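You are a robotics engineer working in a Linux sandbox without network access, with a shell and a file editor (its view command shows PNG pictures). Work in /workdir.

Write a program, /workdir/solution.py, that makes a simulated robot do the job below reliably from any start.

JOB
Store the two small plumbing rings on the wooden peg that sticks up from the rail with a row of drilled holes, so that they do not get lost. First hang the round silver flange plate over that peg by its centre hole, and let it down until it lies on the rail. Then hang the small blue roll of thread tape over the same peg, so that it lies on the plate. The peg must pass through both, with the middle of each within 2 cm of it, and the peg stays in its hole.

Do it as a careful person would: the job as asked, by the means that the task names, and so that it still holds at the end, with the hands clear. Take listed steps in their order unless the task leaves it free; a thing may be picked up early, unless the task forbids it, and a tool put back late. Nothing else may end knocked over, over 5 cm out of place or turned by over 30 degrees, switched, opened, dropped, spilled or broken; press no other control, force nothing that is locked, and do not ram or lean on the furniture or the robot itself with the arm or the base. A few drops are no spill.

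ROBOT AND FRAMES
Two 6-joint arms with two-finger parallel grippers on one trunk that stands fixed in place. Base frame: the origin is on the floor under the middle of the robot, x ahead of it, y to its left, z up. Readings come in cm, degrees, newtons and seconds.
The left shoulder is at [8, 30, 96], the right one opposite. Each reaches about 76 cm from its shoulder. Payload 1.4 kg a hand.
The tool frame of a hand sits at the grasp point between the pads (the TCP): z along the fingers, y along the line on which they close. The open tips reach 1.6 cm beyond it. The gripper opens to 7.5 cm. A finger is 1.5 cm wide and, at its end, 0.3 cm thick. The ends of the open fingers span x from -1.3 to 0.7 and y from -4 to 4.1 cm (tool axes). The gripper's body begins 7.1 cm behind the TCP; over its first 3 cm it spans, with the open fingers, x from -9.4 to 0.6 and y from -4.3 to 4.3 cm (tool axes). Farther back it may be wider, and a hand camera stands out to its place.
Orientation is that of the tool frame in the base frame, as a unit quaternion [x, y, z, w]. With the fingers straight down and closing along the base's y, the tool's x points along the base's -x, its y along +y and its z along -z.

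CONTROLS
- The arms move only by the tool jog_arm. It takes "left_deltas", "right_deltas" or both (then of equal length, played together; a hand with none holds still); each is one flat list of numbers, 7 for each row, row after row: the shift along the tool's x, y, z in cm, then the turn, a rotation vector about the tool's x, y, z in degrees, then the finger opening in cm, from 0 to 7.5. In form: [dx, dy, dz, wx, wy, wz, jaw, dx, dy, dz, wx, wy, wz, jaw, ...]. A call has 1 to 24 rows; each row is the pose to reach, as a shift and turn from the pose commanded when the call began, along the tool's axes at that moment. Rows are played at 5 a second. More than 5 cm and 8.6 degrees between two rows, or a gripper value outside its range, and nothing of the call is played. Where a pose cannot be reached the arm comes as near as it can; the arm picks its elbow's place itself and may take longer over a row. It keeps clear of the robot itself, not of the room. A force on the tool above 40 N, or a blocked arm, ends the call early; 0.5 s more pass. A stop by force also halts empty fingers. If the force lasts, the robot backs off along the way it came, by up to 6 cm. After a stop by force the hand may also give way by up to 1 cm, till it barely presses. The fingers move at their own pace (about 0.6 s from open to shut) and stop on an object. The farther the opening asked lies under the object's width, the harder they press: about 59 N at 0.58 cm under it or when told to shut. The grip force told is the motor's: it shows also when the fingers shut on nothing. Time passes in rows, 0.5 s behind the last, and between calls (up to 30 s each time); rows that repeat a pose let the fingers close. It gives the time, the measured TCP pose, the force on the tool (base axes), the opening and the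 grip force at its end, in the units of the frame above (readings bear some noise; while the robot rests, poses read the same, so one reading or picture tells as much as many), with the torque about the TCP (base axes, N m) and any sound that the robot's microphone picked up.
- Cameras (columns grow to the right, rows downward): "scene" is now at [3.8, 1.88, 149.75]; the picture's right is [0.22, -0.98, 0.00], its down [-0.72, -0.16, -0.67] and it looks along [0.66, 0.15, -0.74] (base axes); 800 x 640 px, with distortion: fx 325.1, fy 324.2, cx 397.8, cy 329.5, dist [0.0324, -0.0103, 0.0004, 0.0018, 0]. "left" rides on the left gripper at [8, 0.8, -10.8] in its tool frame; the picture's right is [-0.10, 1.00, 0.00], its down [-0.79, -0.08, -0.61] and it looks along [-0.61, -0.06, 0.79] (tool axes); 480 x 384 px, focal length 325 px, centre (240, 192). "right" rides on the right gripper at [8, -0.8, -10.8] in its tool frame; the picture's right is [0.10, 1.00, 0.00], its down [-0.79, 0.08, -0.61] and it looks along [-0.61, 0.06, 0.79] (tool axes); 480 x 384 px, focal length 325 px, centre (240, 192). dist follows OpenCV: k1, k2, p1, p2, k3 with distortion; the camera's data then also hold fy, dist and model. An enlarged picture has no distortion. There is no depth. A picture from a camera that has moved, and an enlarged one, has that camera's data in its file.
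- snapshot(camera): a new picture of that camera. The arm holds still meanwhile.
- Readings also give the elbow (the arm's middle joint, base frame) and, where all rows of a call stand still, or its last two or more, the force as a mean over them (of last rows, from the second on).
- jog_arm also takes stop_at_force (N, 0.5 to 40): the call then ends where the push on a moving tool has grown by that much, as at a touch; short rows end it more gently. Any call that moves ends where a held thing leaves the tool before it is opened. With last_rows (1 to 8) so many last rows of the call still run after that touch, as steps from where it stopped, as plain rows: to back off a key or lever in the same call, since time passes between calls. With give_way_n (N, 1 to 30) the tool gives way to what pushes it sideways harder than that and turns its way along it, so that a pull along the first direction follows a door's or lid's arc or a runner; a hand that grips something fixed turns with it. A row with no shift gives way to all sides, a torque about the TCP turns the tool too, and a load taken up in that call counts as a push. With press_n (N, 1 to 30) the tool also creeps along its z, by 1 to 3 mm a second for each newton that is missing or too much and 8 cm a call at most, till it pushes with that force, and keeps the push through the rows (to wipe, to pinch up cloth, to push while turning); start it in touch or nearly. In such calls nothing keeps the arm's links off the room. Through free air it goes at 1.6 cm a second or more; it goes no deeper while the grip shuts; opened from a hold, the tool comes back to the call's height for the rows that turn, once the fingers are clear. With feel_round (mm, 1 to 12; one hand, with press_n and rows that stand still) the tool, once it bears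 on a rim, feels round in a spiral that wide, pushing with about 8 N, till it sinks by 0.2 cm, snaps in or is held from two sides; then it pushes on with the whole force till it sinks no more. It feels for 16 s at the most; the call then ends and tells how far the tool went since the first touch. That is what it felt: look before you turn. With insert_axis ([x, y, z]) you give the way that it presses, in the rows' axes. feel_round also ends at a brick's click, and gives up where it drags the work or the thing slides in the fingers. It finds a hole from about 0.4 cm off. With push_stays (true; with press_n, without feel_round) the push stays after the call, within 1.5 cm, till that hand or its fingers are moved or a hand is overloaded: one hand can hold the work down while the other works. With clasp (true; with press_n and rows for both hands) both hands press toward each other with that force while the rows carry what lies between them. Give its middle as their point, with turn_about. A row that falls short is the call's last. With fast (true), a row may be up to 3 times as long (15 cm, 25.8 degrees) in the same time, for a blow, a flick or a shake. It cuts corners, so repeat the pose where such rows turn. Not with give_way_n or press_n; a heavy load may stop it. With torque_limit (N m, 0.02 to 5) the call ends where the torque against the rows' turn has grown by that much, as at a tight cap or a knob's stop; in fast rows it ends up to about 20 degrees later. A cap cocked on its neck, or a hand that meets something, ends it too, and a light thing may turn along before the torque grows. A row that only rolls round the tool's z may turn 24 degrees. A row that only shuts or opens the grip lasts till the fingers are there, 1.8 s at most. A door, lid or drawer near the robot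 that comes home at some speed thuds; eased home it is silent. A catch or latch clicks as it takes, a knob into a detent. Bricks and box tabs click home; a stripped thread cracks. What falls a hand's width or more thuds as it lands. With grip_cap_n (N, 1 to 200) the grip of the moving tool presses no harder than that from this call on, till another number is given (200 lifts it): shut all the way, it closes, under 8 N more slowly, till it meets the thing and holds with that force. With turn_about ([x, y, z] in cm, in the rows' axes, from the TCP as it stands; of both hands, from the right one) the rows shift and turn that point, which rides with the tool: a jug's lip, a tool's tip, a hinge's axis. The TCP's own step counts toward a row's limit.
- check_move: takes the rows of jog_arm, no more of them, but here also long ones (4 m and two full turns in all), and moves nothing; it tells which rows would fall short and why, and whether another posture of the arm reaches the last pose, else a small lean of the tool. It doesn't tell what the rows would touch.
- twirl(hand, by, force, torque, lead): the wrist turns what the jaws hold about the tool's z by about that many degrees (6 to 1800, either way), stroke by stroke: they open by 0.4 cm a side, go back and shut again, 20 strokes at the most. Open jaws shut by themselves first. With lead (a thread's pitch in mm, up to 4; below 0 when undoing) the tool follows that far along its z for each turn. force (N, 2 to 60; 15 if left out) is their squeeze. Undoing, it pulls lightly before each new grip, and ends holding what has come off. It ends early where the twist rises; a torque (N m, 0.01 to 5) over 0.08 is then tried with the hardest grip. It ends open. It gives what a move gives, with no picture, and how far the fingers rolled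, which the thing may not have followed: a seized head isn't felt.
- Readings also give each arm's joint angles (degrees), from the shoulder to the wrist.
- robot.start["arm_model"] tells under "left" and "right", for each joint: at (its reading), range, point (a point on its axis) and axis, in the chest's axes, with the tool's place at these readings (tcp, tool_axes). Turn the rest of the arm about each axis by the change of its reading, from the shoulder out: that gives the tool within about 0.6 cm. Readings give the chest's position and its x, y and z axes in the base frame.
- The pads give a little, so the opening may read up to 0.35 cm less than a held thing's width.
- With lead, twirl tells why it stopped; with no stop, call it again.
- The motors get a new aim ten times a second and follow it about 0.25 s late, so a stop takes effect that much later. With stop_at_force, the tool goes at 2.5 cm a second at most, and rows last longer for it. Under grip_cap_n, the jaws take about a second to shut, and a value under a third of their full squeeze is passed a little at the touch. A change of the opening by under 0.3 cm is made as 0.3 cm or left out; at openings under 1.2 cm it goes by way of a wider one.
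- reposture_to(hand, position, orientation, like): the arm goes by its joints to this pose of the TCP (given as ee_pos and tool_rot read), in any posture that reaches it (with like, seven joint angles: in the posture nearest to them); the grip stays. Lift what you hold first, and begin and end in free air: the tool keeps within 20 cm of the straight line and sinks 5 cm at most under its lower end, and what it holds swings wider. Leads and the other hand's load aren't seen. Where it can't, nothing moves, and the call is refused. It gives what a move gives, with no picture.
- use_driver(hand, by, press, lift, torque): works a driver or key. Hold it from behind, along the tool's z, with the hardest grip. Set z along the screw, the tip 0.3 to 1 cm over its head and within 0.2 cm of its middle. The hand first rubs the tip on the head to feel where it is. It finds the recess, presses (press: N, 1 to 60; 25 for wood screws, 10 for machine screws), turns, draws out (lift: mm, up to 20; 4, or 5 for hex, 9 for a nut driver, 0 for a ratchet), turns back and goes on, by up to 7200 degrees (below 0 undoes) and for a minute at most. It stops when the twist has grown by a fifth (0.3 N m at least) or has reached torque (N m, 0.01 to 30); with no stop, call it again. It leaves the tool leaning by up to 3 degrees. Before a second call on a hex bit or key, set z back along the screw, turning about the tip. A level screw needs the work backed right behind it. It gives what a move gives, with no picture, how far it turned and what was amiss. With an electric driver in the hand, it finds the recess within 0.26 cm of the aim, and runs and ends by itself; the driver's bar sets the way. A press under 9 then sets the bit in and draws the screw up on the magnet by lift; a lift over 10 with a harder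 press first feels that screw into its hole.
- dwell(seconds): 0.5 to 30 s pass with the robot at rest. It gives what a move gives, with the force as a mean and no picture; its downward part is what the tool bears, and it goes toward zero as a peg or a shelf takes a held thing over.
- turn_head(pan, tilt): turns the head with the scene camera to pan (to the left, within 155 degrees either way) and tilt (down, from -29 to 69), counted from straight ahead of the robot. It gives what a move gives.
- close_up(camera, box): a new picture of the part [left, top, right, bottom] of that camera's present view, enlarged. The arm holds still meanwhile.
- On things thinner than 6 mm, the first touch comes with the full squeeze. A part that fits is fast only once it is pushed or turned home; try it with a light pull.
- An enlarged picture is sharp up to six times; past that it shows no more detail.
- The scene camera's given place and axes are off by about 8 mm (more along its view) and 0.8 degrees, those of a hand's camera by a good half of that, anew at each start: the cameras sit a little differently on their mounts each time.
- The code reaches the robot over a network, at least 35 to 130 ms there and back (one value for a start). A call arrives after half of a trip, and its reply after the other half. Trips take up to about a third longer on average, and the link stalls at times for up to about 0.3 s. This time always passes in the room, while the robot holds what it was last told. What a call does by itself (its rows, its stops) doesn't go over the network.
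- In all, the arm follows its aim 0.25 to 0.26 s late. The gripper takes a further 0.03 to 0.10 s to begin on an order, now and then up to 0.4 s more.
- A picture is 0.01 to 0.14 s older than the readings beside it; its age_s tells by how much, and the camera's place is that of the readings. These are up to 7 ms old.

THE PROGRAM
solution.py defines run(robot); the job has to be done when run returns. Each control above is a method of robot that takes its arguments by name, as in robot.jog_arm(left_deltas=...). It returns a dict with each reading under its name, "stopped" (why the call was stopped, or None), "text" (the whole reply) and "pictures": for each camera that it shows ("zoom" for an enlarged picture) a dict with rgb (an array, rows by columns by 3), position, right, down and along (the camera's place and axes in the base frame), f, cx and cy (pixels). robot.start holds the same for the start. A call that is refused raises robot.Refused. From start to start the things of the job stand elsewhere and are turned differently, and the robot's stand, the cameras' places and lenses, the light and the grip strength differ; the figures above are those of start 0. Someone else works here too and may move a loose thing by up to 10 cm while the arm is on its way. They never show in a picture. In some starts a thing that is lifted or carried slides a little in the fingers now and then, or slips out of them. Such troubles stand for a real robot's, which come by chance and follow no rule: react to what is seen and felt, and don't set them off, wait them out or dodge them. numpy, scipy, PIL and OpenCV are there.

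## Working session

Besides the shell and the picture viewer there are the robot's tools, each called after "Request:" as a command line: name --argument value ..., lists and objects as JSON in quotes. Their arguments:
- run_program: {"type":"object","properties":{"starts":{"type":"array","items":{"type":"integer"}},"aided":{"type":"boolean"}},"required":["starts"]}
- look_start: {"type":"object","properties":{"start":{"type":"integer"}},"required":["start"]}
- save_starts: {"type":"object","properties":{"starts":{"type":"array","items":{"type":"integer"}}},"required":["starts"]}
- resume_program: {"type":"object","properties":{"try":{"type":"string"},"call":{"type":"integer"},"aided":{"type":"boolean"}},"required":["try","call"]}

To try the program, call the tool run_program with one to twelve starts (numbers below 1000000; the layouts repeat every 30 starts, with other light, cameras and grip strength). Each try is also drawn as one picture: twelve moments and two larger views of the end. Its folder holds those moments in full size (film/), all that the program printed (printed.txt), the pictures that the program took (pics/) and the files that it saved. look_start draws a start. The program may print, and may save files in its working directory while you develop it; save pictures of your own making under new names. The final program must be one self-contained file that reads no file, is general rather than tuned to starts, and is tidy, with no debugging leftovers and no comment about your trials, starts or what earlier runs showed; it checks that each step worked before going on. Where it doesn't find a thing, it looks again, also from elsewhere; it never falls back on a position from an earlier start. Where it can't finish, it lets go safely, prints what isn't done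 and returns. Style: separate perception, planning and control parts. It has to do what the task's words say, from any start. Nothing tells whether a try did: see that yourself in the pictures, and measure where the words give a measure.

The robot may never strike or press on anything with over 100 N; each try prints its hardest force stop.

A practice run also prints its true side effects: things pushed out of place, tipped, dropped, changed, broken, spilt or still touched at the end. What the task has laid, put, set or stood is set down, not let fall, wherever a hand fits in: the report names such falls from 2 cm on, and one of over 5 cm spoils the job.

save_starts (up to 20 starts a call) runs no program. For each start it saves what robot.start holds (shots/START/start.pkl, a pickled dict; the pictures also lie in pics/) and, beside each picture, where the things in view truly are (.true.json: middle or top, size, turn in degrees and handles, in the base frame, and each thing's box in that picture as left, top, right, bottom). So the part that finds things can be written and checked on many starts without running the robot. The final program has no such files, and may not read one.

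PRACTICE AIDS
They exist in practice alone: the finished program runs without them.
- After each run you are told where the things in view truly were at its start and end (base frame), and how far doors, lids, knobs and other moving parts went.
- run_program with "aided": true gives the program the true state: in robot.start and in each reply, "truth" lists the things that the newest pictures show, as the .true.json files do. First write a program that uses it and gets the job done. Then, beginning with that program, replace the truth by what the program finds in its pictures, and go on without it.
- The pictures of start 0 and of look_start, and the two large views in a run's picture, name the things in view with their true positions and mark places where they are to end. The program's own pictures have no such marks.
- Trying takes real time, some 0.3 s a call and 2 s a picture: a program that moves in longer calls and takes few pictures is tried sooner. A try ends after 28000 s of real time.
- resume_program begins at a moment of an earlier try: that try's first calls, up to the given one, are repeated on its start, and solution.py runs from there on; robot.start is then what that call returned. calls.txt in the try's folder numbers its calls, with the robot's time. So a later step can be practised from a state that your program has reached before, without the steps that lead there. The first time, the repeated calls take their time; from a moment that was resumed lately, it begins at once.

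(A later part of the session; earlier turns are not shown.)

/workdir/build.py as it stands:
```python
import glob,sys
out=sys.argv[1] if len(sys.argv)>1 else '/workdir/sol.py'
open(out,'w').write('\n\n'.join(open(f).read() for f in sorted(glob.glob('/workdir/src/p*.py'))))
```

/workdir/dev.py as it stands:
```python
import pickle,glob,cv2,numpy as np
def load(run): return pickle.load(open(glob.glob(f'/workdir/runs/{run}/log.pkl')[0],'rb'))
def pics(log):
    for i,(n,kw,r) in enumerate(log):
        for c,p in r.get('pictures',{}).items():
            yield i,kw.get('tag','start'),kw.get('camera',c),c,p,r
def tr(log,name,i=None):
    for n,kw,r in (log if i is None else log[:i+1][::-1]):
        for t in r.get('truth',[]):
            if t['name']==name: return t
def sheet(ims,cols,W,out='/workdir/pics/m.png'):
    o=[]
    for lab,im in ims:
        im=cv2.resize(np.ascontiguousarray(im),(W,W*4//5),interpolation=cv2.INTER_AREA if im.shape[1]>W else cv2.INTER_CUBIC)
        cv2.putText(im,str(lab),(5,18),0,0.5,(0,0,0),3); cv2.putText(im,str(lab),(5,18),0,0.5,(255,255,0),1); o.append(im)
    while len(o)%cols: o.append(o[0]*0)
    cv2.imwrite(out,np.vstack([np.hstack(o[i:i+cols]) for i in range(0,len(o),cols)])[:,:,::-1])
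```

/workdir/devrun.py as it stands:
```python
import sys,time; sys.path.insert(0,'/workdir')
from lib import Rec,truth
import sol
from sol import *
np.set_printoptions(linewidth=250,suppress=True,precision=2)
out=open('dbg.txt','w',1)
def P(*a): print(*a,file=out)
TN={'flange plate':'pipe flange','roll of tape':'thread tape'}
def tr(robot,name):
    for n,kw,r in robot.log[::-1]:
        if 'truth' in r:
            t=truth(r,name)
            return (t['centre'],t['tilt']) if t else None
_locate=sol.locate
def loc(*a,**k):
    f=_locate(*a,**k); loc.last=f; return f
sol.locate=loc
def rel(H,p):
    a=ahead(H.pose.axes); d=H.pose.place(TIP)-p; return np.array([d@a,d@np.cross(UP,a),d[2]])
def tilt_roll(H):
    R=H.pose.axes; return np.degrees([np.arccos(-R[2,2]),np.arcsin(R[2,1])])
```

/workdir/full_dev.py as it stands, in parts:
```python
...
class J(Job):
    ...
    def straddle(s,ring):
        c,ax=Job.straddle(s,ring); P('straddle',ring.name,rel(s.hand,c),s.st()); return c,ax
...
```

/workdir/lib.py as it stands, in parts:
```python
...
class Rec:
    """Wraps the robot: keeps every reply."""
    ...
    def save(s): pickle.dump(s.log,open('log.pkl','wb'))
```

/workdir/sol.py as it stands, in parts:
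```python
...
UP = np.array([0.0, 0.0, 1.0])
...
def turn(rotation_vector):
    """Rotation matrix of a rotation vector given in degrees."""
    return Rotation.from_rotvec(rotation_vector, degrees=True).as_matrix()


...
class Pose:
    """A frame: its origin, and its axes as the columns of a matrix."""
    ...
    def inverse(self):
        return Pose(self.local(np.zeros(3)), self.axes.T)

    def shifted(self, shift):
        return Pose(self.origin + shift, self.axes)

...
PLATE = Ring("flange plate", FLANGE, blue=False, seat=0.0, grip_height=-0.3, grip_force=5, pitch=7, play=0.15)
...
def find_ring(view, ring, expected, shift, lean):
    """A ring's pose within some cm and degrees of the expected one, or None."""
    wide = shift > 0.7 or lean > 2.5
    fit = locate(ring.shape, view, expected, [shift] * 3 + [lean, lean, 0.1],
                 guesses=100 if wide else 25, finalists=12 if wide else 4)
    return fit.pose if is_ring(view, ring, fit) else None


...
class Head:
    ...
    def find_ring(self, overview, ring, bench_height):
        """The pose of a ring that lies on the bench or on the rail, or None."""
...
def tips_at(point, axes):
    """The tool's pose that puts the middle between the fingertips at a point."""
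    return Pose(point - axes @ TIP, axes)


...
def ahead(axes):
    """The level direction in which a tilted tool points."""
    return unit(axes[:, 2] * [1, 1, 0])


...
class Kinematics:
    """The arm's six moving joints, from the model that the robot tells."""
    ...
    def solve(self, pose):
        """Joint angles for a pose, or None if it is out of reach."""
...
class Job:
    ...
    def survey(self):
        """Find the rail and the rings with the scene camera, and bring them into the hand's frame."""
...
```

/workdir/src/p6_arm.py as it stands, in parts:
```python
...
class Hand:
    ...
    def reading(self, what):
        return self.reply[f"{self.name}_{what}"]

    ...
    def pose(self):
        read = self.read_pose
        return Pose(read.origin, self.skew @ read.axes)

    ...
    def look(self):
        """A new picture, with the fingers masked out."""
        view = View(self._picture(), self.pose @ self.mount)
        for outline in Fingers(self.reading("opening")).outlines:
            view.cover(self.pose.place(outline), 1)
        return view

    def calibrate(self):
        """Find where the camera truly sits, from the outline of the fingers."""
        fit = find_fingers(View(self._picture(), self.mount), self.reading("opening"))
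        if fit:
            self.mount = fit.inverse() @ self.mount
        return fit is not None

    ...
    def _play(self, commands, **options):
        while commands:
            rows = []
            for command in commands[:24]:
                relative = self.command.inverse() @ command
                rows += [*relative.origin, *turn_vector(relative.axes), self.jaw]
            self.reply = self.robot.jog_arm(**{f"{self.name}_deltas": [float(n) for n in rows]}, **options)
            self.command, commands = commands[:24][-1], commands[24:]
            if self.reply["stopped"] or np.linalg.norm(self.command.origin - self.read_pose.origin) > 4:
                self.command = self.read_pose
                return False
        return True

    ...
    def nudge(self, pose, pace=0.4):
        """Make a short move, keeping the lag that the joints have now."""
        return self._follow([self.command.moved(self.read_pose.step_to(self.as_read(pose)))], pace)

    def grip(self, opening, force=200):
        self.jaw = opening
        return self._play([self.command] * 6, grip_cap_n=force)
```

Request:
run_program --starts '[35,37,41,42,43]' --aided true

```text
start 35: the program ran to its end; ended at 460 s after 270 calls; force stops 0; side effects: none; picture: runs/020_start35/film.png
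truly, at the start (base frame, cm): pipe flange middle [55.0, 0.0, 90.5], turned 0.0 degrees; fitter's bench top top [93.0, 0.0, 90.0], turned 90.0 degrees; thread tape middle [56.6, 14.8, 90.7], turned -112.0 degrees; sanding disc middle [55.5, 27.0, 90.1], turned 0.0 degrees; hardware tray middle [61.0, -30.0, 91.5], turned 90.0 degrees; wood glue bottle middle [58.0, 42.0, 98.4], turned 60.0 degrees; shelf pin middle [59.3, -17.4, 90.8], turned -163.0 degrees; cup hinge middle [62.4, -30.4, 91.1], turned -171.0 degrees; cup hinge middle [62.5, -22.3, 91.1], turned -177.0 degrees; shelf pin middle [63.3, -17.5, 90.8], turned -171.0 degrees; joining peg middle [65.0, 18.5, 93.7], turned 0.0 degrees; dowelled rail middle [65.0, 16.0, 91.7], turned 90.0 degrees; shelf pin middle [66.7, -17.4, 90.8], turned -165.0 degrees; drawer pull middle [68.0, -58.0, 90.5], turned 80.0 degrees; digital level button middle [72.5, 54.8, 95.0], slid to -0.0 (shut 0.0, open 0.4); filled rail middle [82.0, 30.0, 90.9], turned 86.0 degrees
truly, at the end (base frame, cm): pipe flange middle [56.0, -1.6, 90.5], turned -1.0 degrees; thread tape middle [57.0, 14.7, 90.7], turned -118.0 degrees; shelf pin middle [59.3, -17.4, 90.8], turned -163.0 degrees; shelf pin middle [63.3, -17.5, 90.8], turned -171.0 degrees; dowelled rail middle [65.0, 16.0, 91.7], turned 90.0 degrees; shelf pin middle [66.7, -17.4, 90.8], turned -165.0 degrees; hardware tray middle [61.0, -30.0, 91.5], turned 90.0 degrees; joining peg middle [65.0, 18.5, 93.7], turned 0.0 degrees; cup hinge middle [62.5, -22.3, 91.1], turned -177.0 degrees; cabinet knob middle [61.8, -37.4, 91.7], turned 93.0 degrees; cup hinge middle [62.4, -30.4, 91.1], turned -171.0 degrees; hinge stile middle [79.0, -2.0, 91.6], turned 84.0 degrees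; cabinet knob middle [65.8, -37.3, 91.7], turned 95.0 degrees; sanding disc middle [55.5, 27.0, 90.1], turned 0.0 degrees; cabinet knob middle [66.2, -41.8, 91.7], turned 110.0 degrees; drill chuck middle [85.9, -22.9, 93.0], turned to 0.0 degrees (shut 0.0, open 360.0)
truly, parts that move: digital level button slides from 0 (shut) to 4 (open) mm: -0 at the start, -0 to -0 on the way, -0 at the end; hinge stile screw slides from 0 (shut) to 14 (open) mm: 0 at the start, 0 to 0 on the way, 0 at the end; drill chuck turns from 0 (shut) to 360 (open) degrees: 0 at the start, 0 to 0 on the way, 0 at the end

start 37: the program ran to its end; ended at 446 s after 239 calls; force stops 1, the hardest at 40 N; side effects: none; picture: runs/020_start37/film.png
truly, at the start (base frame, cm): pipe flange middle [55.0, 0.0, 90.5], turned 0.0 degrees; fitter's bench top top [93.0, 0.0, 90.0], turned 90.0 degrees; thread tape middle [56.9, 14.3, 90.7], turned -169.0 degrees; shelf pin middle [55.0, -25.0, 90.8], turned 178.0 degrees; sanding disc middle [55.5, 27.0, 90.1], turned 0.0 degrees; cabinet knob middle [57.3, -37.0, 91.7], turned 65.0 degrees; hardware tray middle [61.0, -30.0, 91.5], turned 90.0 degrees; wood glue bottle middle [58.0, 42.0, 98.4], turned 60.0 degrees; shelf pin middle [59.3, -17.4, 90.8], turned -163.0 degrees; cabinet knob middle [61.8, -37.4, 91.7], turned 93.0 degrees; cup hinge middle [62.4, -30.4, 91.1], turned -171.0 degrees; cup hinge middle [62.5, -22.3, 91.1], turned -177.0 degrees; shelf pin middle [63.3, -17.5, 90.8], turned -171.0 degrees; cabinet knob middle [65.8, -37.3, 91.7], turned 95.0 degrees; joining peg middle [65.0, 18.5, 93.7], turned 0.0 degrees; dowelled rail middle [65.0, 16.0, 91.7], turned 90.0 degrees
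truly, at the end (base frame, cm): pipe flange middle [59.4, -7.6, 90.5], turned -10.0 degrees; thread tape middle [57.1, 14.0, 90.7], turned -177.0 degrees; shelf pin middle [59.3, -17.4, 90.8], turned -163.0 degrees; shelf pin middle [63.3, -17.5, 90.8], turned -171.0 degrees; shelf pin middle [55.0, -25.0, 90.8], turned 178.0 degrees; shelf pin middle [66.7, -17.4, 90.8], turned -165.0 degrees; cup hinge middle [62.5, -22.3, 91.1], turned -177.0 degrees; cabinet knob middle [57.3, -37.0, 91.7], turned 65.0 degrees; hardware tray middle [61.0, -30.0, 91.5], turned 90.0 degrees; hinge stile screw middle [78.8, -4.1, 94.5], slid to 0.0 (shut 0.0, open 1.4); hinge stile middle [79.0, -2.0, 91.6], turned 84.0 degrees; cabinet knob middle [61.8, -37.4, 91.7], turned 93.0 degrees; cup hinge middle [62.4, -30.4, 91.1], turned -171.0 degrees; dowelled rail middle [65.0, 16.0, 91.7], turned 90.0 degrees; cabinet knob middle [61.4, -42.1, 91.7], turned 84.0 degrees; joining peg middle [65.0, 18.5, 93.7], turned 0.0 degrees
truly, parts that move: hinge stile screw slides from 0 (shut) to 14 (open) mm: 0 at the start, 0 to 0 on the way, 0 at the end

start 41: the program ran to its end; ended at 293 s after 159 calls; force stops 0; side effects: none; picture: runs/020_start41/film.png
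truly, at the start (base frame, cm): pipe flange middle [55.0, 0.0, 90.5], turned 0.0 degrees; fitter's bench top top [93.0, 0.0, 90.0], turned 90.0 degrees; thread tape middle [57.4, 14.5, 90.7], turned -177.0 degrees; shelf pin middle [55.0, -25.0, 90.8], turned 178.0 degrees; sanding disc middle [55.5, 27.0, 90.1], turned 0.0 degrees; hardware tray middle [61.0, -30.0, 91.5], turned 90.0 degrees; shelf pin middle [59.3, -17.4, 90.8], turned -163.0 degrees; wood glue bottle middle [58.0, 42.0, 98.4], turned 60.0 degrees; cup hinge middle [62.4, -30.4, 91.1], turned -171.0 degrees; cup hinge middle [62.5, -22.3, 91.1], turned -177.0 degrees; shelf pin middle [63.3, -17.5, 90.8], turned -171.0 degrees; joining peg middle [65.0, 18.5, 93.7], turned 0.0 degrees; dowelled rail middle [65.0, 16.0, 91.7], turned 90.0 degrees; shelf pin middle [66.7, -17.4, 90.8], turned -165.0 degrees; digital level button middle [72.5, 54.8, 95.0], slid to -0.0 (shut 0.0, open 0.4); filled rail middle [82.0, 30.0, 90.9], turned 86.0 degrees
truly, at the end (base frame, cm): pipe flange middle [55.7, -0.1, 90.5], turned -8.0 degrees; thread tape middle [57.3, 14.2, 90.7], turned -177.0 degrees; shelf pin middle [55.0, -25.0, 90.8], turned 178.0 degrees; shelf pin middle [59.3, -17.4, 90.8], turned -163.0 degrees; dowelled rail middle [65.0, 16.0, 91.7], turned 90.0 degrees; shelf pin middle [63.3, -17.5, 90.8], turned -171.0 degrees; joining peg middle [65.0, 18.5, 93.7], turned 0.0 degrees; hardware tray middle [61.0, -30.0, 91.5], turned 90.0 degrees; shelf pin middle [66.7, -17.4, 90.8], turned -165.0 degrees; cabinet knob middle [61.8, -37.4, 91.7], turned 93.0 degrees; cup hinge middle [62.4, -30.4, 91.1], turned -171.0 degrees; cup hinge middle [62.5, -22.3, 91.1], turned -177.0 degrees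; hinge stile middle [79.0, -2.0, 91.6], turned 84.0 degrees; cabinet knob middle [61.4, -42.1, 91.7], turned 84.0 degrees; sanding disc middle [55.5, 27.0, 90.1], turned 0.0 degrees; cabinet knob middle [65.8, -37.3, 91.7], turned 95.0 degrees
truly, parts that move: digital level button slides from 0 (shut) to 4 (open) mm: -0 at the start, -0 to -0 on the way, -0 at the end; hinge stile screw slides from 0 (shut) to 14 (open) mm: 0 at the start, 0 to 0 on the way, 0 at the end

start 42: the program ran to its end; ended at 294 s after 165 calls; force stops 0; side effects: none; picture: runs/020_start42/film.png
truly, at the start (base frame, cm): pipe flange middle [55.0, 0.0, 90.5], turned 0.0 degrees; fitter's bench top top [93.0, 0.0, 90.0], turned 90.0 degrees; thread tape middle [57.1, 13.3, 90.7], turned -47.0 degrees; shelf pin middle [55.0, -25.0, 90.8], turned 178.0 degrees; sanding disc middle [55.5, 27.0, 90.1], turned 0.0 degrees; hardware tray middle [61.0, -30.0, 91.5], turned 90.0 degrees; shelf pin middle [59.3, -17.4, 90.8], turned -163.0 degrees; wood glue bottle middle [58.0, 42.0, 98.4], turned 60.0 degrees; cup hinge middle [62.4, -30.4, 91.1], turned -171.0 degrees; cup hinge middle [62.5, -22.3, 91.1], turned -177.0 degrees; shelf pin middle [63.3, -17.5, 90.8], turned -171.0 degrees; joining peg middle [65.0, 18.5, 93.7], turned 0.0 degrees; dowelled rail middle [65.0, 16.0, 91.7], turned 90.0 degrees; shelf pin middle [66.7, -17.4, 90.8], turned -165.0 degrees; digital level button middle [72.5, 54.8, 95.0], slid to -0.0 (shut 0.0, open 0.4); filled rail middle [82.0, 30.0, 90.9], turned 86.0 degrees
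truly, at the end (base frame, cm): pipe flange middle [56.9, 1.4, 90.5], turned -2.0 degrees; thread tape middle [57.1, 13.2, 90.7], turned -47.0 degrees; shelf pin middle [55.0, -25.0, 90.8], turned 178.0 degrees; dowelled rail middle [65.0, 16.0, 91.7], turned 90.0 degrees; joining peg middle [65.0, 18.5, 93.7], turned 0.0 degrees; shelf pin middle [59.3, -17.4, 90.8], turned -163.0 degrees; hardware tray middle [61.0, -30.0, 91.5], turned 90.0 degrees; shelf pin middle [63.3, -17.5, 90.8], turned -171.0 degrees; cup hinge middle [62.4, -30.4, 91.1], turned -171.0 degrees; shelf pin middle [66.7, -17.4, 90.8], turned -165.0 degrees; hinge stile screw middle [78.8, -4.1, 94.5], slid to 0.0 (shut 0.0, open 1.4); cup hinge middle [62.5, -22.3, 91.1], turned -177.0 degrees; hinge stile middle [79.0, -2.0, 91.6], turned 84.0 degrees; sanding disc middle [55.5, 27.0, 90.1], turned 0.0 degrees; cabinet knob middle [65.8, -37.3, 91.7], turned 95.0 degrees; cabinet knob middle [66.2, -41.8, 91.7], turned 110.0 degrees
truly, parts that move: digital level button slides from 0 (shut) to 4 (open) mm: -0 at the start, -0 to -0 on the way, -0 at the end; hinge stile screw slides from 0 (shut) to 14 (open) mm: 0 at the start, 0 to 0 on the way, 0 at the end

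start 43: the program ran to its end; ended at 300 s after 165 calls; force stops 0; side effects: none; picture: runs/020_start43/film.png
truly, at the start (base frame, cm): pipe flange middle [55.0, 0.0, 90.5], turned 0.0 degrees; fitter's bench top top [93.0, 0.0, 90.0], turned 90.0 degrees; thread tape middle [56.3, 15.5, 90.7], turned -174.0 degrees; shelf pin middle [55.0, -25.0, 90.8], turned 178.0 degrees; sanding disc middle [55.5, 27.0, 90.1], turned 0.0 degrees; cabinet knob middle [56.7, -41.8, 91.7], turned 70.0 degrees; hardware tray middle [61.0, -30.0, 91.5], turned 90.0 degrees; shelf pin middle [59.3, -17.4, 90.8], turned -163.0 degrees; wood glue bottle middle [58.0, 42.0, 98.4], turned 60.0 degrees; cup hinge middle [62.4, -30.4, 91.1], turned -171.0 degrees; cup hinge middle [62.5, -22.3, 91.1], turned -177.0 degrees; shelf pin middle [63.3, -17.5, 90.8], turned -171.0 degrees; joining peg middle [65.0, 18.5, 93.7], turned 0.0 degrees; dowelled rail middle [65.0, 16.0, 91.7], turned 90.0 degrees; shelf pin middle [66.7, -17.4, 90.8], turned -165.0 degrees; sanding disc middle [58.0, 56.0, 90.1], turned 0.0 degrees
truly, at the end (base frame, cm): pipe flange middle [59.0, 2.4, 90.5], turned -6.0 degrees; fitter's bench top top [93.0, 0.0, 90.0], turned 90.0 degrees; thread tape middle [56.4, 15.2, 90.7], turned -174.0 degrees; shelf pin middle [55.0, -25.0, 90.8], turned 178.0 degrees; dowelled rail middle [65.0, 16.0, 91.7], turned 90.0 degrees; shelf pin middle [59.3, -17.4, 90.8], turned -163.0 degrees; joining peg middle [65.0, 18.5, 93.7], turned 0.0 degrees; shelf pin middle [63.3, -17.5, 90.8], turned -171.0 degrees; cabinet knob middle [56.7, -41.8, 91.7], turned 70.0 degrees; hardware tray middle [61.0, -30.0, 91.5], turned 90.0 degrees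; shelf pin middle [66.7, -17.4, 90.8], turned -165.0 degrees; cup hinge middle [62.4, -30.4, 91.1], turned -171.0 degrees; cabinet knob middle [61.8, -37.4, 91.7], turned 93.0 degrees; hinge stile middle [79.0, -2.0, 91.6], turned 84.0 degrees; cup hinge middle [62.5, -22.3, 91.1], turned -177.0 degrees; cabinet knob middle [61.4, -42.1, 91.7], turned 84.0 degrees
truly, parts that move: hinge stile screw slides from 0 (shut) to 14 (open) mm: 0 at the start, 0 to 0 on the way, 0 at the end
```

```bash
cd /workdir && tail -n 20 runs/020_start*/dbg.txt
```

```text
==> runs/020_start35/dbg.txt <==
roll o op5.27 13.9N tilt42 [0.07 0 5.22] [0.07 1 5.22] [0.09 1 5.22] 
roll o op5.16 11.7N tilt42 [0.04 0 5.16] [0.05 0 5.16] [0.08 0 5.16] 
flange x op6.04 3.9N tilt37 [0.02 0 6.04] [0.03 0 6.04] [0.12 0 6.04] 
flange x op6.0 6.8N tilt37 LOST pace 0.4 after 8.1 stopped in row 24 (left hand): the held thing left the tool; the commanded pose is now the measured one
flange x x x op6.02 5.3N tilt37 [0.02 0 6.02] [0.03 0 6.02] [0.10 0 6.02] 
flange x x op6.02 5.9N tilt38 [0.06 0 6.02] [0.06 0 6.02] [0.08 0 6.02] 

==> runs/020_start37/dbg.txt <==
roll o op5.33 13.1N tilt40 [0.10 0 5.33] [0.13 0 5.31] [0.13 0 5.31] 
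roll o op5.33 13.4N tilt40 [0.00 0 5.33] [0.01 0 5.26] [0.01 0 5.26] 
flange moved x op6.01 5.9N tilt49 [0.04 0 6.01] [0.11 0 6.01] [0.13 0 6.01] 
flange moved x op6.01 4.7N tilt49 LOST pace 0.4 after 3.5 stopped in row 1 (left hand): the held thing left the tool; the commanded pose is now the measured one
flange moved x x op6.01 5.4N tilt50 LOST pace 0.4 after 12.6 stopped in row 15 (left hand): the held thing left the tool; the commanded pose is now the measured one
flange moved op6.01 5.6N tilt50 LOST pace 0.4 after 7.3 stopped in row 14 (left hand): the held thing left the tool; the commanded pose is now the measured one

==> runs/020_start41/dbg.txt <==
roll o op5.28 10.4N tilt40 [0.01 0 5.28] [0.01 0 5.28] [0.01 0 5.28] 
roll o op5.25 11.3N tilt42 [0.02 0 5.25] [0.01 0 5.25] [0.03 0 5.25] 
flange op6.09 3.3N tilt35 LOST pace 0.4 after 2.4 stopped in row 1 (left hand): the held thing left the tool; the commanded pose is now the measured one
flange op6.02 6.0N tilt37 [0.13 1 6.02] [0.13 1 6.02] [0.12 0 6.02] 
flange op6.05 5.8N tilt38 [0.05 0 6.05] [0.06 0 6.02] [0.06 0 6.02] 
flange op6.02 5.8N tilt37 [0.05 0 6.02] [0.10 0 6.02] [0.13 0 6.02] 

==> runs/020_start42/dbg.txt <==
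roll o op5.31 13.8N tilt43 [0.01 0 5.31] [0.02 0 5.31] [0.02 0 5.31] 
roll o op5.33 15.3N tilt42 [0.02 0 5.33] [0.01 0 5.33] [0.02 0 5.33] 
flange op6.07 3.2N tilt37 LOST pace 0.4 after 4.3 stopped in row 8 (left hand): the held thing left the tool; the commanded pose is now the measured one
flange op6.03 8.0N tilt37 LOST pace 0.4 after 4.3 stopped in row 13 (left hand): the held thing left the tool; the commanded pose is now the measured one
flange op6.03 5.2N tilt39 [0.05 0 6.03] [0.07 0 6.03] [0.06 0 6.03] 
flange x op6.05 3.4N tilt37 LOST pace 0.4 after 3.9 stopped in row 5 (left hand): the held thing left the tool; the commanded pose is now the measured one

==> runs/020_start43/dbg.txt <==
roll o op5.29 15.7N tilt40 [0.01 0 5.29] [0.02 0 5.29] [0.03 0 5.29] 
roll o op5.29 16.0N tilt40 [0.04 0 5.29] [0.04 0 5.29] [0.05 0 5.29] 
flange op5.98 3.6N tilt35 LOST pace 0.4 after 3.6 stopped in row 11 (left hand): the held thing left the tool; the commanded pose is now the measured one
flange x op5.98 5.5N tilt36 [0.10 0 5.98] [0.10 0 5.98] [0.09 0 5.98] 
flange op6.05 4.0N tilt36 LOST pace 0.4 after 6.8 stopped in row 17 (left hand): the held thing left the tool; the commanded pose is now the measured one
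flange op5.98 6.1N tilt39 [0.13 1 5.98] LOST pace 1.2 after 4.0 stopped in row 9 (left hand): the held thing left the tool; the commanded pose is now the measured one
```

```bash
cd /workdir && python -c "
from dev import *
np.set_printoptions(linewidth=200,suppress=True,precision=2)
l=load('020_start37')
for i,(n,kw,r) in enumerate(l):
    if r.get('stopped') and 'force' in r['stopped']:
        for n,kw,r in l[i-8:i+3]:
            if n=='jog_arm': print(r['time'],r['left_ee_pos'],r['left_joint angles'],r['left_opening'],r['left_wrist_force'],len(kw['left_deltas'])//7,r['stopped'])
            if 'truth' in r: print(n,[t['centre'] for t in r['truth'] if t['name']=='pipe flange'])
"
cat > solution.py <<'EOF'
import sys; sys.path.insert(0,'/workdir')
from devrun import *
def run(robot):
    robot=Rec(robot)
    try: go(robot)
    finally: robot.save()
def go(robot):
    j=Job(robot); H=j.hand; H.calibrate(); j.survey()
    for cap,press,draw in TRIALS:
        robot.tag=f'{cap} {press} {draw}'; P('TRIAL',robot.tag)
        try:
            try: c,ax=j.straddle(PLATE)
            except Setback: j.survey(); c,ax=j.straddle(PLATE)
        except Setback: P('lost'); j.survey(); continue
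        def see(tag,exp,sh,le):
            p=find_ring(H.look(),PLATE,exp,sh,le)
            P(' ',tag,round(loc.last.support,2),rel(H,loc.last.pose.origin),round(loc.last.pose.lean,1),tilt_roll(H),H.reading('opening'),H.reading('gripper_force'),H.reading('wrist_force'),tr(robot,'pipe flange'))
            return loc.last.pose
        H.nudge(tips_at(c-press*UP-draw*ahead(ax),ax)); H.grip(6.6)
        H.grip(0,cap); p=see('shut',Pose(c),.4,2); held=H.pose.inverse()@p; low=H.pose
        o=[]
        if H.reading('opening')>5:
            H.nudge(H.pose.shifted((2.5+press)*UP+(draw+.3)*ahead(ax)),pace=.4); see('up  ',H.pose@held,.4,2.4)
        for f in (10,15,20,30,45,200):
            if H.reading('opening')>5 and f>cap: H.grip(0,f); o.append((f,H.reading('opening'),H.reading('gripper_force')))
        P('  ',o)
        if H.reading('opening')>5:
            see('hard',H.pose@held,.4,2.4)
            for k in range(2): H.nudge(low.shifted(-.1*UP))
        H.grip(7.5); H.nudge(H.pose.shifted(2*UP))
TRIALS=[(5,1.5,1.0),(5,3,1.7),(12,3,1.7),(25,3,1.7),(7,3,2.5),(12,1.5,1),(200,3,1.7),(7,3,1.2)]
EOF
sed -i 's/read_pose.origin) > 4:/read_pose.origin) > 6:/' src/p6_arm.py; python build.py
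```

```text
snapshot [[58.2, -9.5, 90.5]]
312.8 [57.41, -9.59, 92.57] [37.8, 58.7, 0.0, 40.5, 31.9, 90.8, -0.6] 7.5 [3.8, -2.9, -0.4] 6 None
jog_arm [[58.2, -9.5, 90.5]]
snapshot [[58.2, -9.5, 90.5]]
314.2 [57.6, -9.76, 92.46] [37.9, 57.8, 0.0, 43.3, 28.8, 91.0, -0.1] 7.5 [5.3, -3.7, 0.9] 3 None
jog_arm [[58.2, -9.5, 90.5]]
snapshot [[58.2, -9.5, 90.5]]
316.1 [57.46, -9.71, 92.3] [37.9, 56.2, 0.0, 47.1, 26.0, 91.0, -0.1] 7.5 [4.7, -3.8, 0.6] 5 None
jog_arm [[58.2, -9.5, 90.5]]
317.9 [57.43, -9.74, 92.3] [38.0, 56.2, 0.0, 47.0, 26.0, 91.1, -0.1] 6.6 [-0.1, -1.0, -1.1] 6 None
jog_arm [[58.2, -9.5, 90.5]]
323.7 [57.24, -9.61, 92.7] [38.0, 55.4, 0.0, 47.7, 26.2, 91.2, 0.0] 0.0 [-4.2, 2.6, -1.2] 6 None
jog_arm [[58.2, -9.6, 90.5]]
327.6 [57.86, -9.82, 94.15] [37.9, 54.8, 0.0, 47.0, 25.1, 91.4, 0.1] 1.35 [6.7, -5.6, 1.6] 6 stopped in row 1 (left hand): the force on the tool passed its limit at 40 N (the readings are from after the stop); the commanded pose is now the measured one
jog_arm [[58.5, -9.2, 90.5]]
329.2 [55.39, -8.2, 94.62] [37.9, 51.1, 0.0, 49.2, 32.3, 90.9, -0.3] 7.5 [5.9, -4.9, 0.8] 5 None
jog_arm [[58.5, -9.2, 90.5]]
snapshot [[58.5, -9.2, 90.5]]
```

Request:
run_program --starts '[42]' --aided true

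```text
start 42: the program ran to its end; ended at 256 s after 152 calls; force stops 0; side effects: none; picture: runs/021_start42/film.png
truly, at the start (base frame, cm): pipe flange middle [55.0, 0.0, 90.5], turned 0.0 degrees; fitter's bench top top [93.0, 0.0, 90.0], turned 90.0 degrees; thread tape middle [57.1, 13.3, 90.7], turned -47.0 degrees; shelf pin middle [55.0, -25.0, 90.8], turned 178.0 degrees; sanding disc middle [55.5, 27.0, 90.1], turned 0.0 degrees; hardware tray middle [61.0, -30.0, 91.5], turned 90.0 degrees; shelf pin middle [59.3, -17.4, 90.8], turned -163.0 degrees; wood glue bottle middle [58.0, 42.0, 98.4], turned 60.0 degrees; cup hinge middle [62.4, -30.4, 91.1], turned -171.0 degrees; cup hinge middle [62.5, -22.3, 91.1], turned -177.0 degrees; shelf pin middle [63.3, -17.5, 90.8], turned -171.0 degrees; joining peg middle [65.0, 18.5, 93.7], turned 0.0 degrees; dowelled rail middle [65.0, 16.0, 91.7], turned 90.0 degrees; shelf pin middle [66.7, -17.4, 90.8], turned -165.0 degrees; digital level button middle [72.5, 54.8, 95.0], slid to -0.0 (shut 0.0, open 0.4); filled rail middle [82.0, 30.0, 90.9], turned 86.0 degrees
truly, at the end (base frame, cm): pipe flange middle [61.9, -5.5, 90.5], turned -8.0 degrees; fitter's bench top top [93.0, 0.0, 90.0], turned 90.0 degrees; thread tape middle [57.1, 13.3, 90.7], turned -47.0 degrees; sanding disc middle [55.5, 27.0, 90.1], turned 0.0 degrees; joining peg middle [65.0, 18.5, 93.7], turned 0.0 degrees; dowelled rail middle [65.0, 16.0, 91.7], turned 90.0 degrees; shelf pin middle [55.0, -25.0, 90.8], turned 178.0 degrees; wood glue bottle middle [58.0, 42.0, 98.4], turned 60.0 degrees; hardware tray middle [61.0, -30.0, 91.5], turned 90.0 degrees; shelf pin middle [59.3, -17.4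, 90.8], turned -163.0 degrees; cup hinge middle [62.4, -30.4, 91.1], turned -171.0 degrees; cup hinge middle [62.5, -22.3, 91.1], turned -177.0 degrees; shelf pin middle [63.3, -17.5, 90.8], turned -171.0 degrees; filled rail middle [82.0, 30.0, 90.9], turned 86.0 degrees; shelf pin middle [66.7, -17.4, 90.8], turned -165.0 degrees; hinge stile screw middle [79.2, 0.1, 94.5], slid to 0.0 (shut 0.0, open 1.4)
truly, parts that move: digital level button slides from 0 (shut) to 4 (open) mm: -0 at the start, -0 to -0 on the way, -0 at the end; hinge stile screw slides from 0 (shut) to 14 (open) mm: 0 at the start, 0 to 0 on the way, 0 at the end; drill chuck turns from 0 (shut) to 360 (open) degrees: 0 at the start, 0 to 0 on the way, 0 at the end
```

```bash
cd /workdir && tail -n 40 runs/021_start*/dbg.txt
```

```text
TRIAL 5 1.5 1.0
  shut 0.62 [-0.27  0.04  0.26] 0.2 [51.85 -0.04] 6.03 6.0 [-5.1, 2.1, 0.4] ([61.3, -5.7, 90.5], 0)
  up   0.65 [-0.25  0.13  0.34] 2.2 [49.05  0.04] 6.01 4.1 [-3.6, 2.0, -2.2] ([61.4, -5.6, 92.6], 2)
   [(10, 4.12, 0.1)]
TRIAL 5 3 1.7
lost
TRIAL 12 3 1.7
lost
TRIAL 25 3 1.7
lost
TRIAL 7 3 2.5
lost
TRIAL 12 1.5 1
lost
TRIAL 200 3 1.7
lost
TRIAL 7 3 1.2
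lost
```

Request:
run_program --starts '[41]' --aided true

```text
start 41: the program ran to its end; ended at 254 s after 170 calls; force stops 0; side effects: none; picture: runs/022_start41/film.png
truly, at the start (base frame, cm): pipe flange middle [55.0, 0.0, 90.5], turned 0.0 degrees; fitter's bench top top [93.0, 0.0, 90.0], turned 90.0 degrees; thread tape middle [57.4, 14.5, 90.7], turned -177.0 degrees; shelf pin middle [55.0, -25.0, 90.8], turned 178.0 degrees; sanding disc middle [55.5, 27.0, 90.1], turned 0.0 degrees; hardware tray middle [61.0, -30.0, 91.5], turned 90.0 degrees; shelf pin middle [59.3, -17.4, 90.8], turned -163.0 degrees; wood glue bottle middle [58.0, 42.0, 98.4], turned 60.0 degrees; cup hinge middle [62.4, -30.4, 91.1], turned -171.0 degrees; cup hinge middle [62.5, -22.3, 91.1], turned -177.0 degrees; shelf pin middle [63.3, -17.5, 90.8], turned -171.0 degrees; joining peg middle [65.0, 18.5, 93.7], turned 0.0 degrees; dowelled rail middle [65.0, 16.0, 91.7], turned 90.0 degrees; shelf pin middle [66.7, -17.4, 90.8], turned -165.0 degrees; digital level button middle [72.5, 54.8, 95.0], slid to -0.0 (shut 0.0, open 0.4); filled rail middle [82.0, 30.0, 90.9], turned 86.0 degrees
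truly, at the end (base frame, cm): pipe flange middle [58.4, 0.2, 90.5], turned 31.0 degrees; thread tape middle [57.4, 14.5, 90.7], turned -177.0 degrees; shelf pin middle [55.0, -25.0, 90.8], turned 178.0 degrees; dowelled rail middle [65.0, 16.0, 91.7], turned 90.0 degrees; shelf pin middle [59.3, -17.4, 90.8], turned -163.0 degrees; shelf pin middle [63.3, -17.5, 90.8], turned -171.0 degrees; joining peg middle [65.0, 18.5, 93.7], turned 0.0 degrees; shelf pin middle [66.7, -17.4, 90.8], turned -165.0 degrees; hardware tray middle [61.0, -30.0, 91.5], turned 90.0 degrees; hinge stile middle [79.0, -2.0, 91.6], turned 84.0 degrees; cabinet knob middle [61.8, -37.4, 91.7], turned 93.0 degrees; cup hinge middle [62.4, -30.4, 91.1], turned -171.0 degrees; cup hinge middle [62.5, -22.3, 91.1], turned -177.0 degrees; sanding disc middle [55.5, 27.0, 90.1], turned 0.0 degrees; cabinet knob middle [65.8, -37.3, 91.7], turned 95.0 degrees; cabinet knob middle [66.2, -41.8, 91.7], turned 110.0 degrees
truly, parts that move: digital level button slides from 0 (shut) to 4 (open) mm: -0 at the start, -0 to -0 on the way, -0 at the end; hinge stile screw slides from 0 (shut) to 14 (open) mm: 0 at the start, 0 to 0 on the way, 0 at the end
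```

```bash
cd /workdir && tail -n 40 runs/022_start*/dbg.txt
```

```text
TRIAL 5 1.5 1.0
  shut 0.74 [0.01 0.02 0.19] 0.2 [38.36  0.07] 6.05 5.1 [0.6, -0.9, 4.3] ([55.0, 0.0, 90.5], 0)
  up   0.76 [-0.03  0.02  0.28] 0.4 [35.22  0.01] 6.02 3.9 [-7.1, 2.6, -2.0] ([55.2, 0.0, 92.3], 0)
   [(10, 3.04, 0.0)]
TRIAL 5 3 1.7
  shut 0.75 [-0.03  0.    0.21] 0.4 [42.54  0.23] 6.05 2.9 [0.5, 0.1, 6.1] ([55.2, -0.1, 90.5], 0)
  up   0.68 [0.24 0.01 0.98] 0.2 [38.39  0.11] 3.43 0.1 [10.4, -5.4, 2.5] ([55.0, 0.0, 90.5], 0)
   []
TRIAL 12 3 1.7
  shut 0.69 [-0.13  0.01  0.22] 0.2 [42.14  0.25] 6.02 7.9 [1.7, -0.8, 7.6] ([55.0, -0.1, 90.5], 0)
  up   0.75 [-0.06 -0.01  0.24] 0.3 [37.23  0.06] 5.98 8.0 [-6.4, 3.6, -1.7] ([55.3, -0.2, 92.7], 0)
   [(15, 3.6, 0.0)]
TRIAL 25 3 1.7
  shut 0.69 [-0.17  0.01  0.23] 0.4 [42.53 -0.02] 5.95 22.0 [2.2, -1.5, 4.3] ([55.5, -0.2, 90.5], 0)
  up   0.71 [0.11 0.   1.06] 0.1 [41.99  0.01] 2.59 0.1 [-5.5, 5.2, -1.7] ([55.5, -0.2, 90.5], 0)
   []
TRIAL 7 3 2.5
  shut 0.71 [0.02 0.   0.21] 0.1 [43.88  0.23] 5.98 6.0 [3.8, -3.0, 4.5] ([55.4, -0.3, 90.5], 0)
  up   0.74 [ 0.01 -0.01  0.29] 0.4 [37.28  0.09] 5.98 4.3 [-7.2, 4.1, -1.6] ([55.5, -0.4, 93.0], 1)
   [(10, 3.67, 0.1)]
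TRIAL 12 1.5 1
  shut 0.72 [-0.09  0.02  0.23] 0.4 [40.3   0.07] 5.98 9.5 [-1.7, -0.2, 3.1] ([55.7, 0.0, 90.5], 0)
  up   0.75 [-0.08 -0.    0.28] 0.6 [37.56 -0.06] 5.98 8.0 [-7.0, 3.7, -2.2] ([55.8, -0.1, 92.5], 0)
   [(15, 2.97, 0.0)]
TRIAL 200 3 1.7
  shut 0.7 [ 0.08 -0.21  0.45] 0.2 [43.49 -0.26] 0.0 38.7 [0.2, -0.5, 0.9] ([56.5, -0.3, 90.5], 0)
   []
TRIAL 7 3 1.2
  shut 0.73 [-0.19  0.01  0.22] 0.4 [41.51  0.23] 6.02 6.2 [4.3, -3.4, 5.1] ([58.7, -0.2, 90.5], 0)
  up   0.75 [-0.08  0.02  0.22] 2.1 [36.74  0.11] 6.02 6.1 [6.0, -4.3, -0.8] ([58.4, 0.0, 92.2], 2)
   [(10, 3.04, 0.0)]
```

```bash
cd /workdir && cat > t14.py <<'EOF'
from sol import *
from dev import *
import sys
np.set_printoptions(linewidth=200,suppress=True,precision=2)
l=load(sys.argv[1]); t0,t1=float(sys.argv[2]),float(sys.argv[3])
K=Kinematics(l[0][2],'left')
rp=lambda r:Pose(r['left_ee_pos'],Rotation.from_quat(r['left_tool_rot']).as_matrix())
cmd=rp(l[0][2]); 
for n,kw,r in l:
    if n=='jog_arm' and 'left_deltas' in kw:
        d=np.array(kw['left_deltas'][-7:]); cmd=cmd@Pose(d[:3],turn(d[3:6]))
        if t0<r['time']<t1:
            q=K.solve(cmd); qr=K.solve(rp(r))
            print(r['time'],len(kw['left_deltas'])//7,'cmd',cmd.origin,'lag',rp(r).origin-cmd.origin,'qc',q[:4],'qlag',(qr-q),r['left_wrist_force'])
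        if r['stopped']: cmd=rp(r)
EOF
python t14.py 019_start35 186 216;python t14.py 019_start35 250 263; python t14.py 019_start35 85 94
```

```text
186.3 18 cmd [56.01  9.79 94.02] lag [-0.09  0.28  0.06] qc [16.94 45.55 53.53 53.63] qlag [-0.37 -0.68  1.14 -0.48 -0.48 -0.42] [-5.9, 1.9, -1.8]
190.8 17 cmd [57.09 19.82 98.66] lag [-0.07 -0.07 -0.75] qc [11.07 26.61 77.81 32.95] qlag [ 0.07  1.09 -0.61  0.88 -0.17 -0.42] [5.1, -0.8, 1.7]
194.1 6 cmd [57.14 20.11 99.96] lag [-0.11  0.   -1.09] qc [11.23 25.26 77.65 32.9 ] qlag [-0.08  1.08  0.08  0.4  -0.31  0.03] [2.2, -0.7, -0.6]
198.1 15 cmd [64.58 18.53 99.86] lag [-0.2   0.13  0.13] qc [11.41 48.37 40.21 47.19] qlag [-0.21 -1.01  1.56 -0.64 -0.33  0.36] [-7.6, 1.6, -1.6]
200.2 5 cmd [64.78 18.91 98.73] lag [-0.23 -0.07  0.28] qc [10.98 52.29 34.45 51.25] qlag [ 0.09 -1.48  2.25 -1.06 -0.02  0.22] [-0.2, -0.2, 0.2]
202.2 4 cmd [64.84 19.21 97.61] lag [-0.15  0.06  0.38] qc [10.55 50.82 39.77 47.47] qlag [ 0.02 -0.12 -0.72  0.94  0.16 -0.01] [0.8, -0.7, 1.9]
203.9 3 cmd [64.71 19.1  97.54] lag [-0.21  0.13 -1.04] qc [10.57 49.2  43.17 45.13] qlag [ 0.02  1.1  -0.43  1.    0.34 -0.17] [5.1, -0.6, 0.1]
206.0 5 cmd [64.8  19.03 99.  ] lag [-0.12  0.14 -1.51] qc [10.5  47.94 43.   44.8 ] qlag [-0.07  1.29  0.17  0.43  0.02 -0.4 ] [1.8, -0.3, -0.6]
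208.1 5 cmd [64.67 18.98 98.1 ] lag [-0.08  0.14 -1.2 ] qc [10.68 46.31 48.13 41.08] qlag [-0.19  1.32 -0.45  0.72 -0.38 -0.33] [7.2, -2.0, 2.0]
210.3 5 cmd [64.62 18.95 97.2 ] lag [-0.15  0.22 -1.16] qc [10.84 45.83 51.   38.77] qlag [-0.27  0.95  0.16  0.43 -0.43 -0.34] [6.9, -0.9, 0.7]
212.4 5 cmd [64.65 18.77 96.31] lag [-0.03  0.29 -0.52] qc [11.08 46.11 52.39 37.39] qlag [-0.37  0.56 -0.24  0.46 -0.43 -0.23] [5.0, -1.9, 1.8]
214.5 5 cmd [64.49 18.52 95.42] lag [-0.1   0.3  -0.52] qc [11.41 46.45 53.42 36.76] qlag [-0.31  0.23  0.4   0.06 -0.2  -0.22] [1.4, 0.2, -0.4]
251.5 7 cmd [ 57.14  19.96 100.92] lag [-0.07  0.13 -1.14] qc [11.48 25.36 75.36 35.03] qlag [-0.14  1.06  0.22  0.29 -0.14 -0.37] [1.8, -0.1, -1.3]
255.7 15 cmd [ 64.56  18.35 100.33] lag [-0.12  0.17  0.19] qc [11.53 49.46 37.02 49.45] qlag [-0.12 -0.74  0.97 -0.35 -0.03 -0.33] [-4.8, 1.8, -1.8]
257.7 5 cmd [64.82 18.8  99.04] lag [-0.11  0.07  0.27] qc [10.94 53.47 31.46 53.14] qlag [-0.02 -1.26  1.92 -1.05  0.08 -0.  ] [-2.4, 0.1, 0.1]
259.6 4 cmd [64.81 19.05 97.98] lag [-0.16  0.   -0.72] qc [10.66 51.66 37.26 49.33] qlag [ 0.07  0.21  0.84 -0.15  0.16  0.1 ] [-11.0, 2.2, -4.3]
261.8 5 cmd [64.87 19.08 97.06] lag [-0.11 -0.04 -1.2 ] qc [10.59 47.88 47.19 41.41] qlag [ 0.12  1.27 -0.31  0.57  0.27  0.21] [6.4, -1.7, 0.5]
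88.1 18 cmd [55.36  1.92 94.09] lag [-0.1  -0.04  0.37] qc [29.45 47.49 50.73 46.69] qlag [ 0.15 -0.69  0.54 -0.26  0.17 -0.18] [-6.7, 3.5, -2.0]
93.0 22 cmd [57.13 19.83 98.7 ] lag [-0.35 -3.68 -0.99] qc [11.49 26.59 77.82 32.83] qlag [ 4.02  3.15 -3.53  2.51 -0.01 -0.27] [-2.4, -0.3, -1.2]
```

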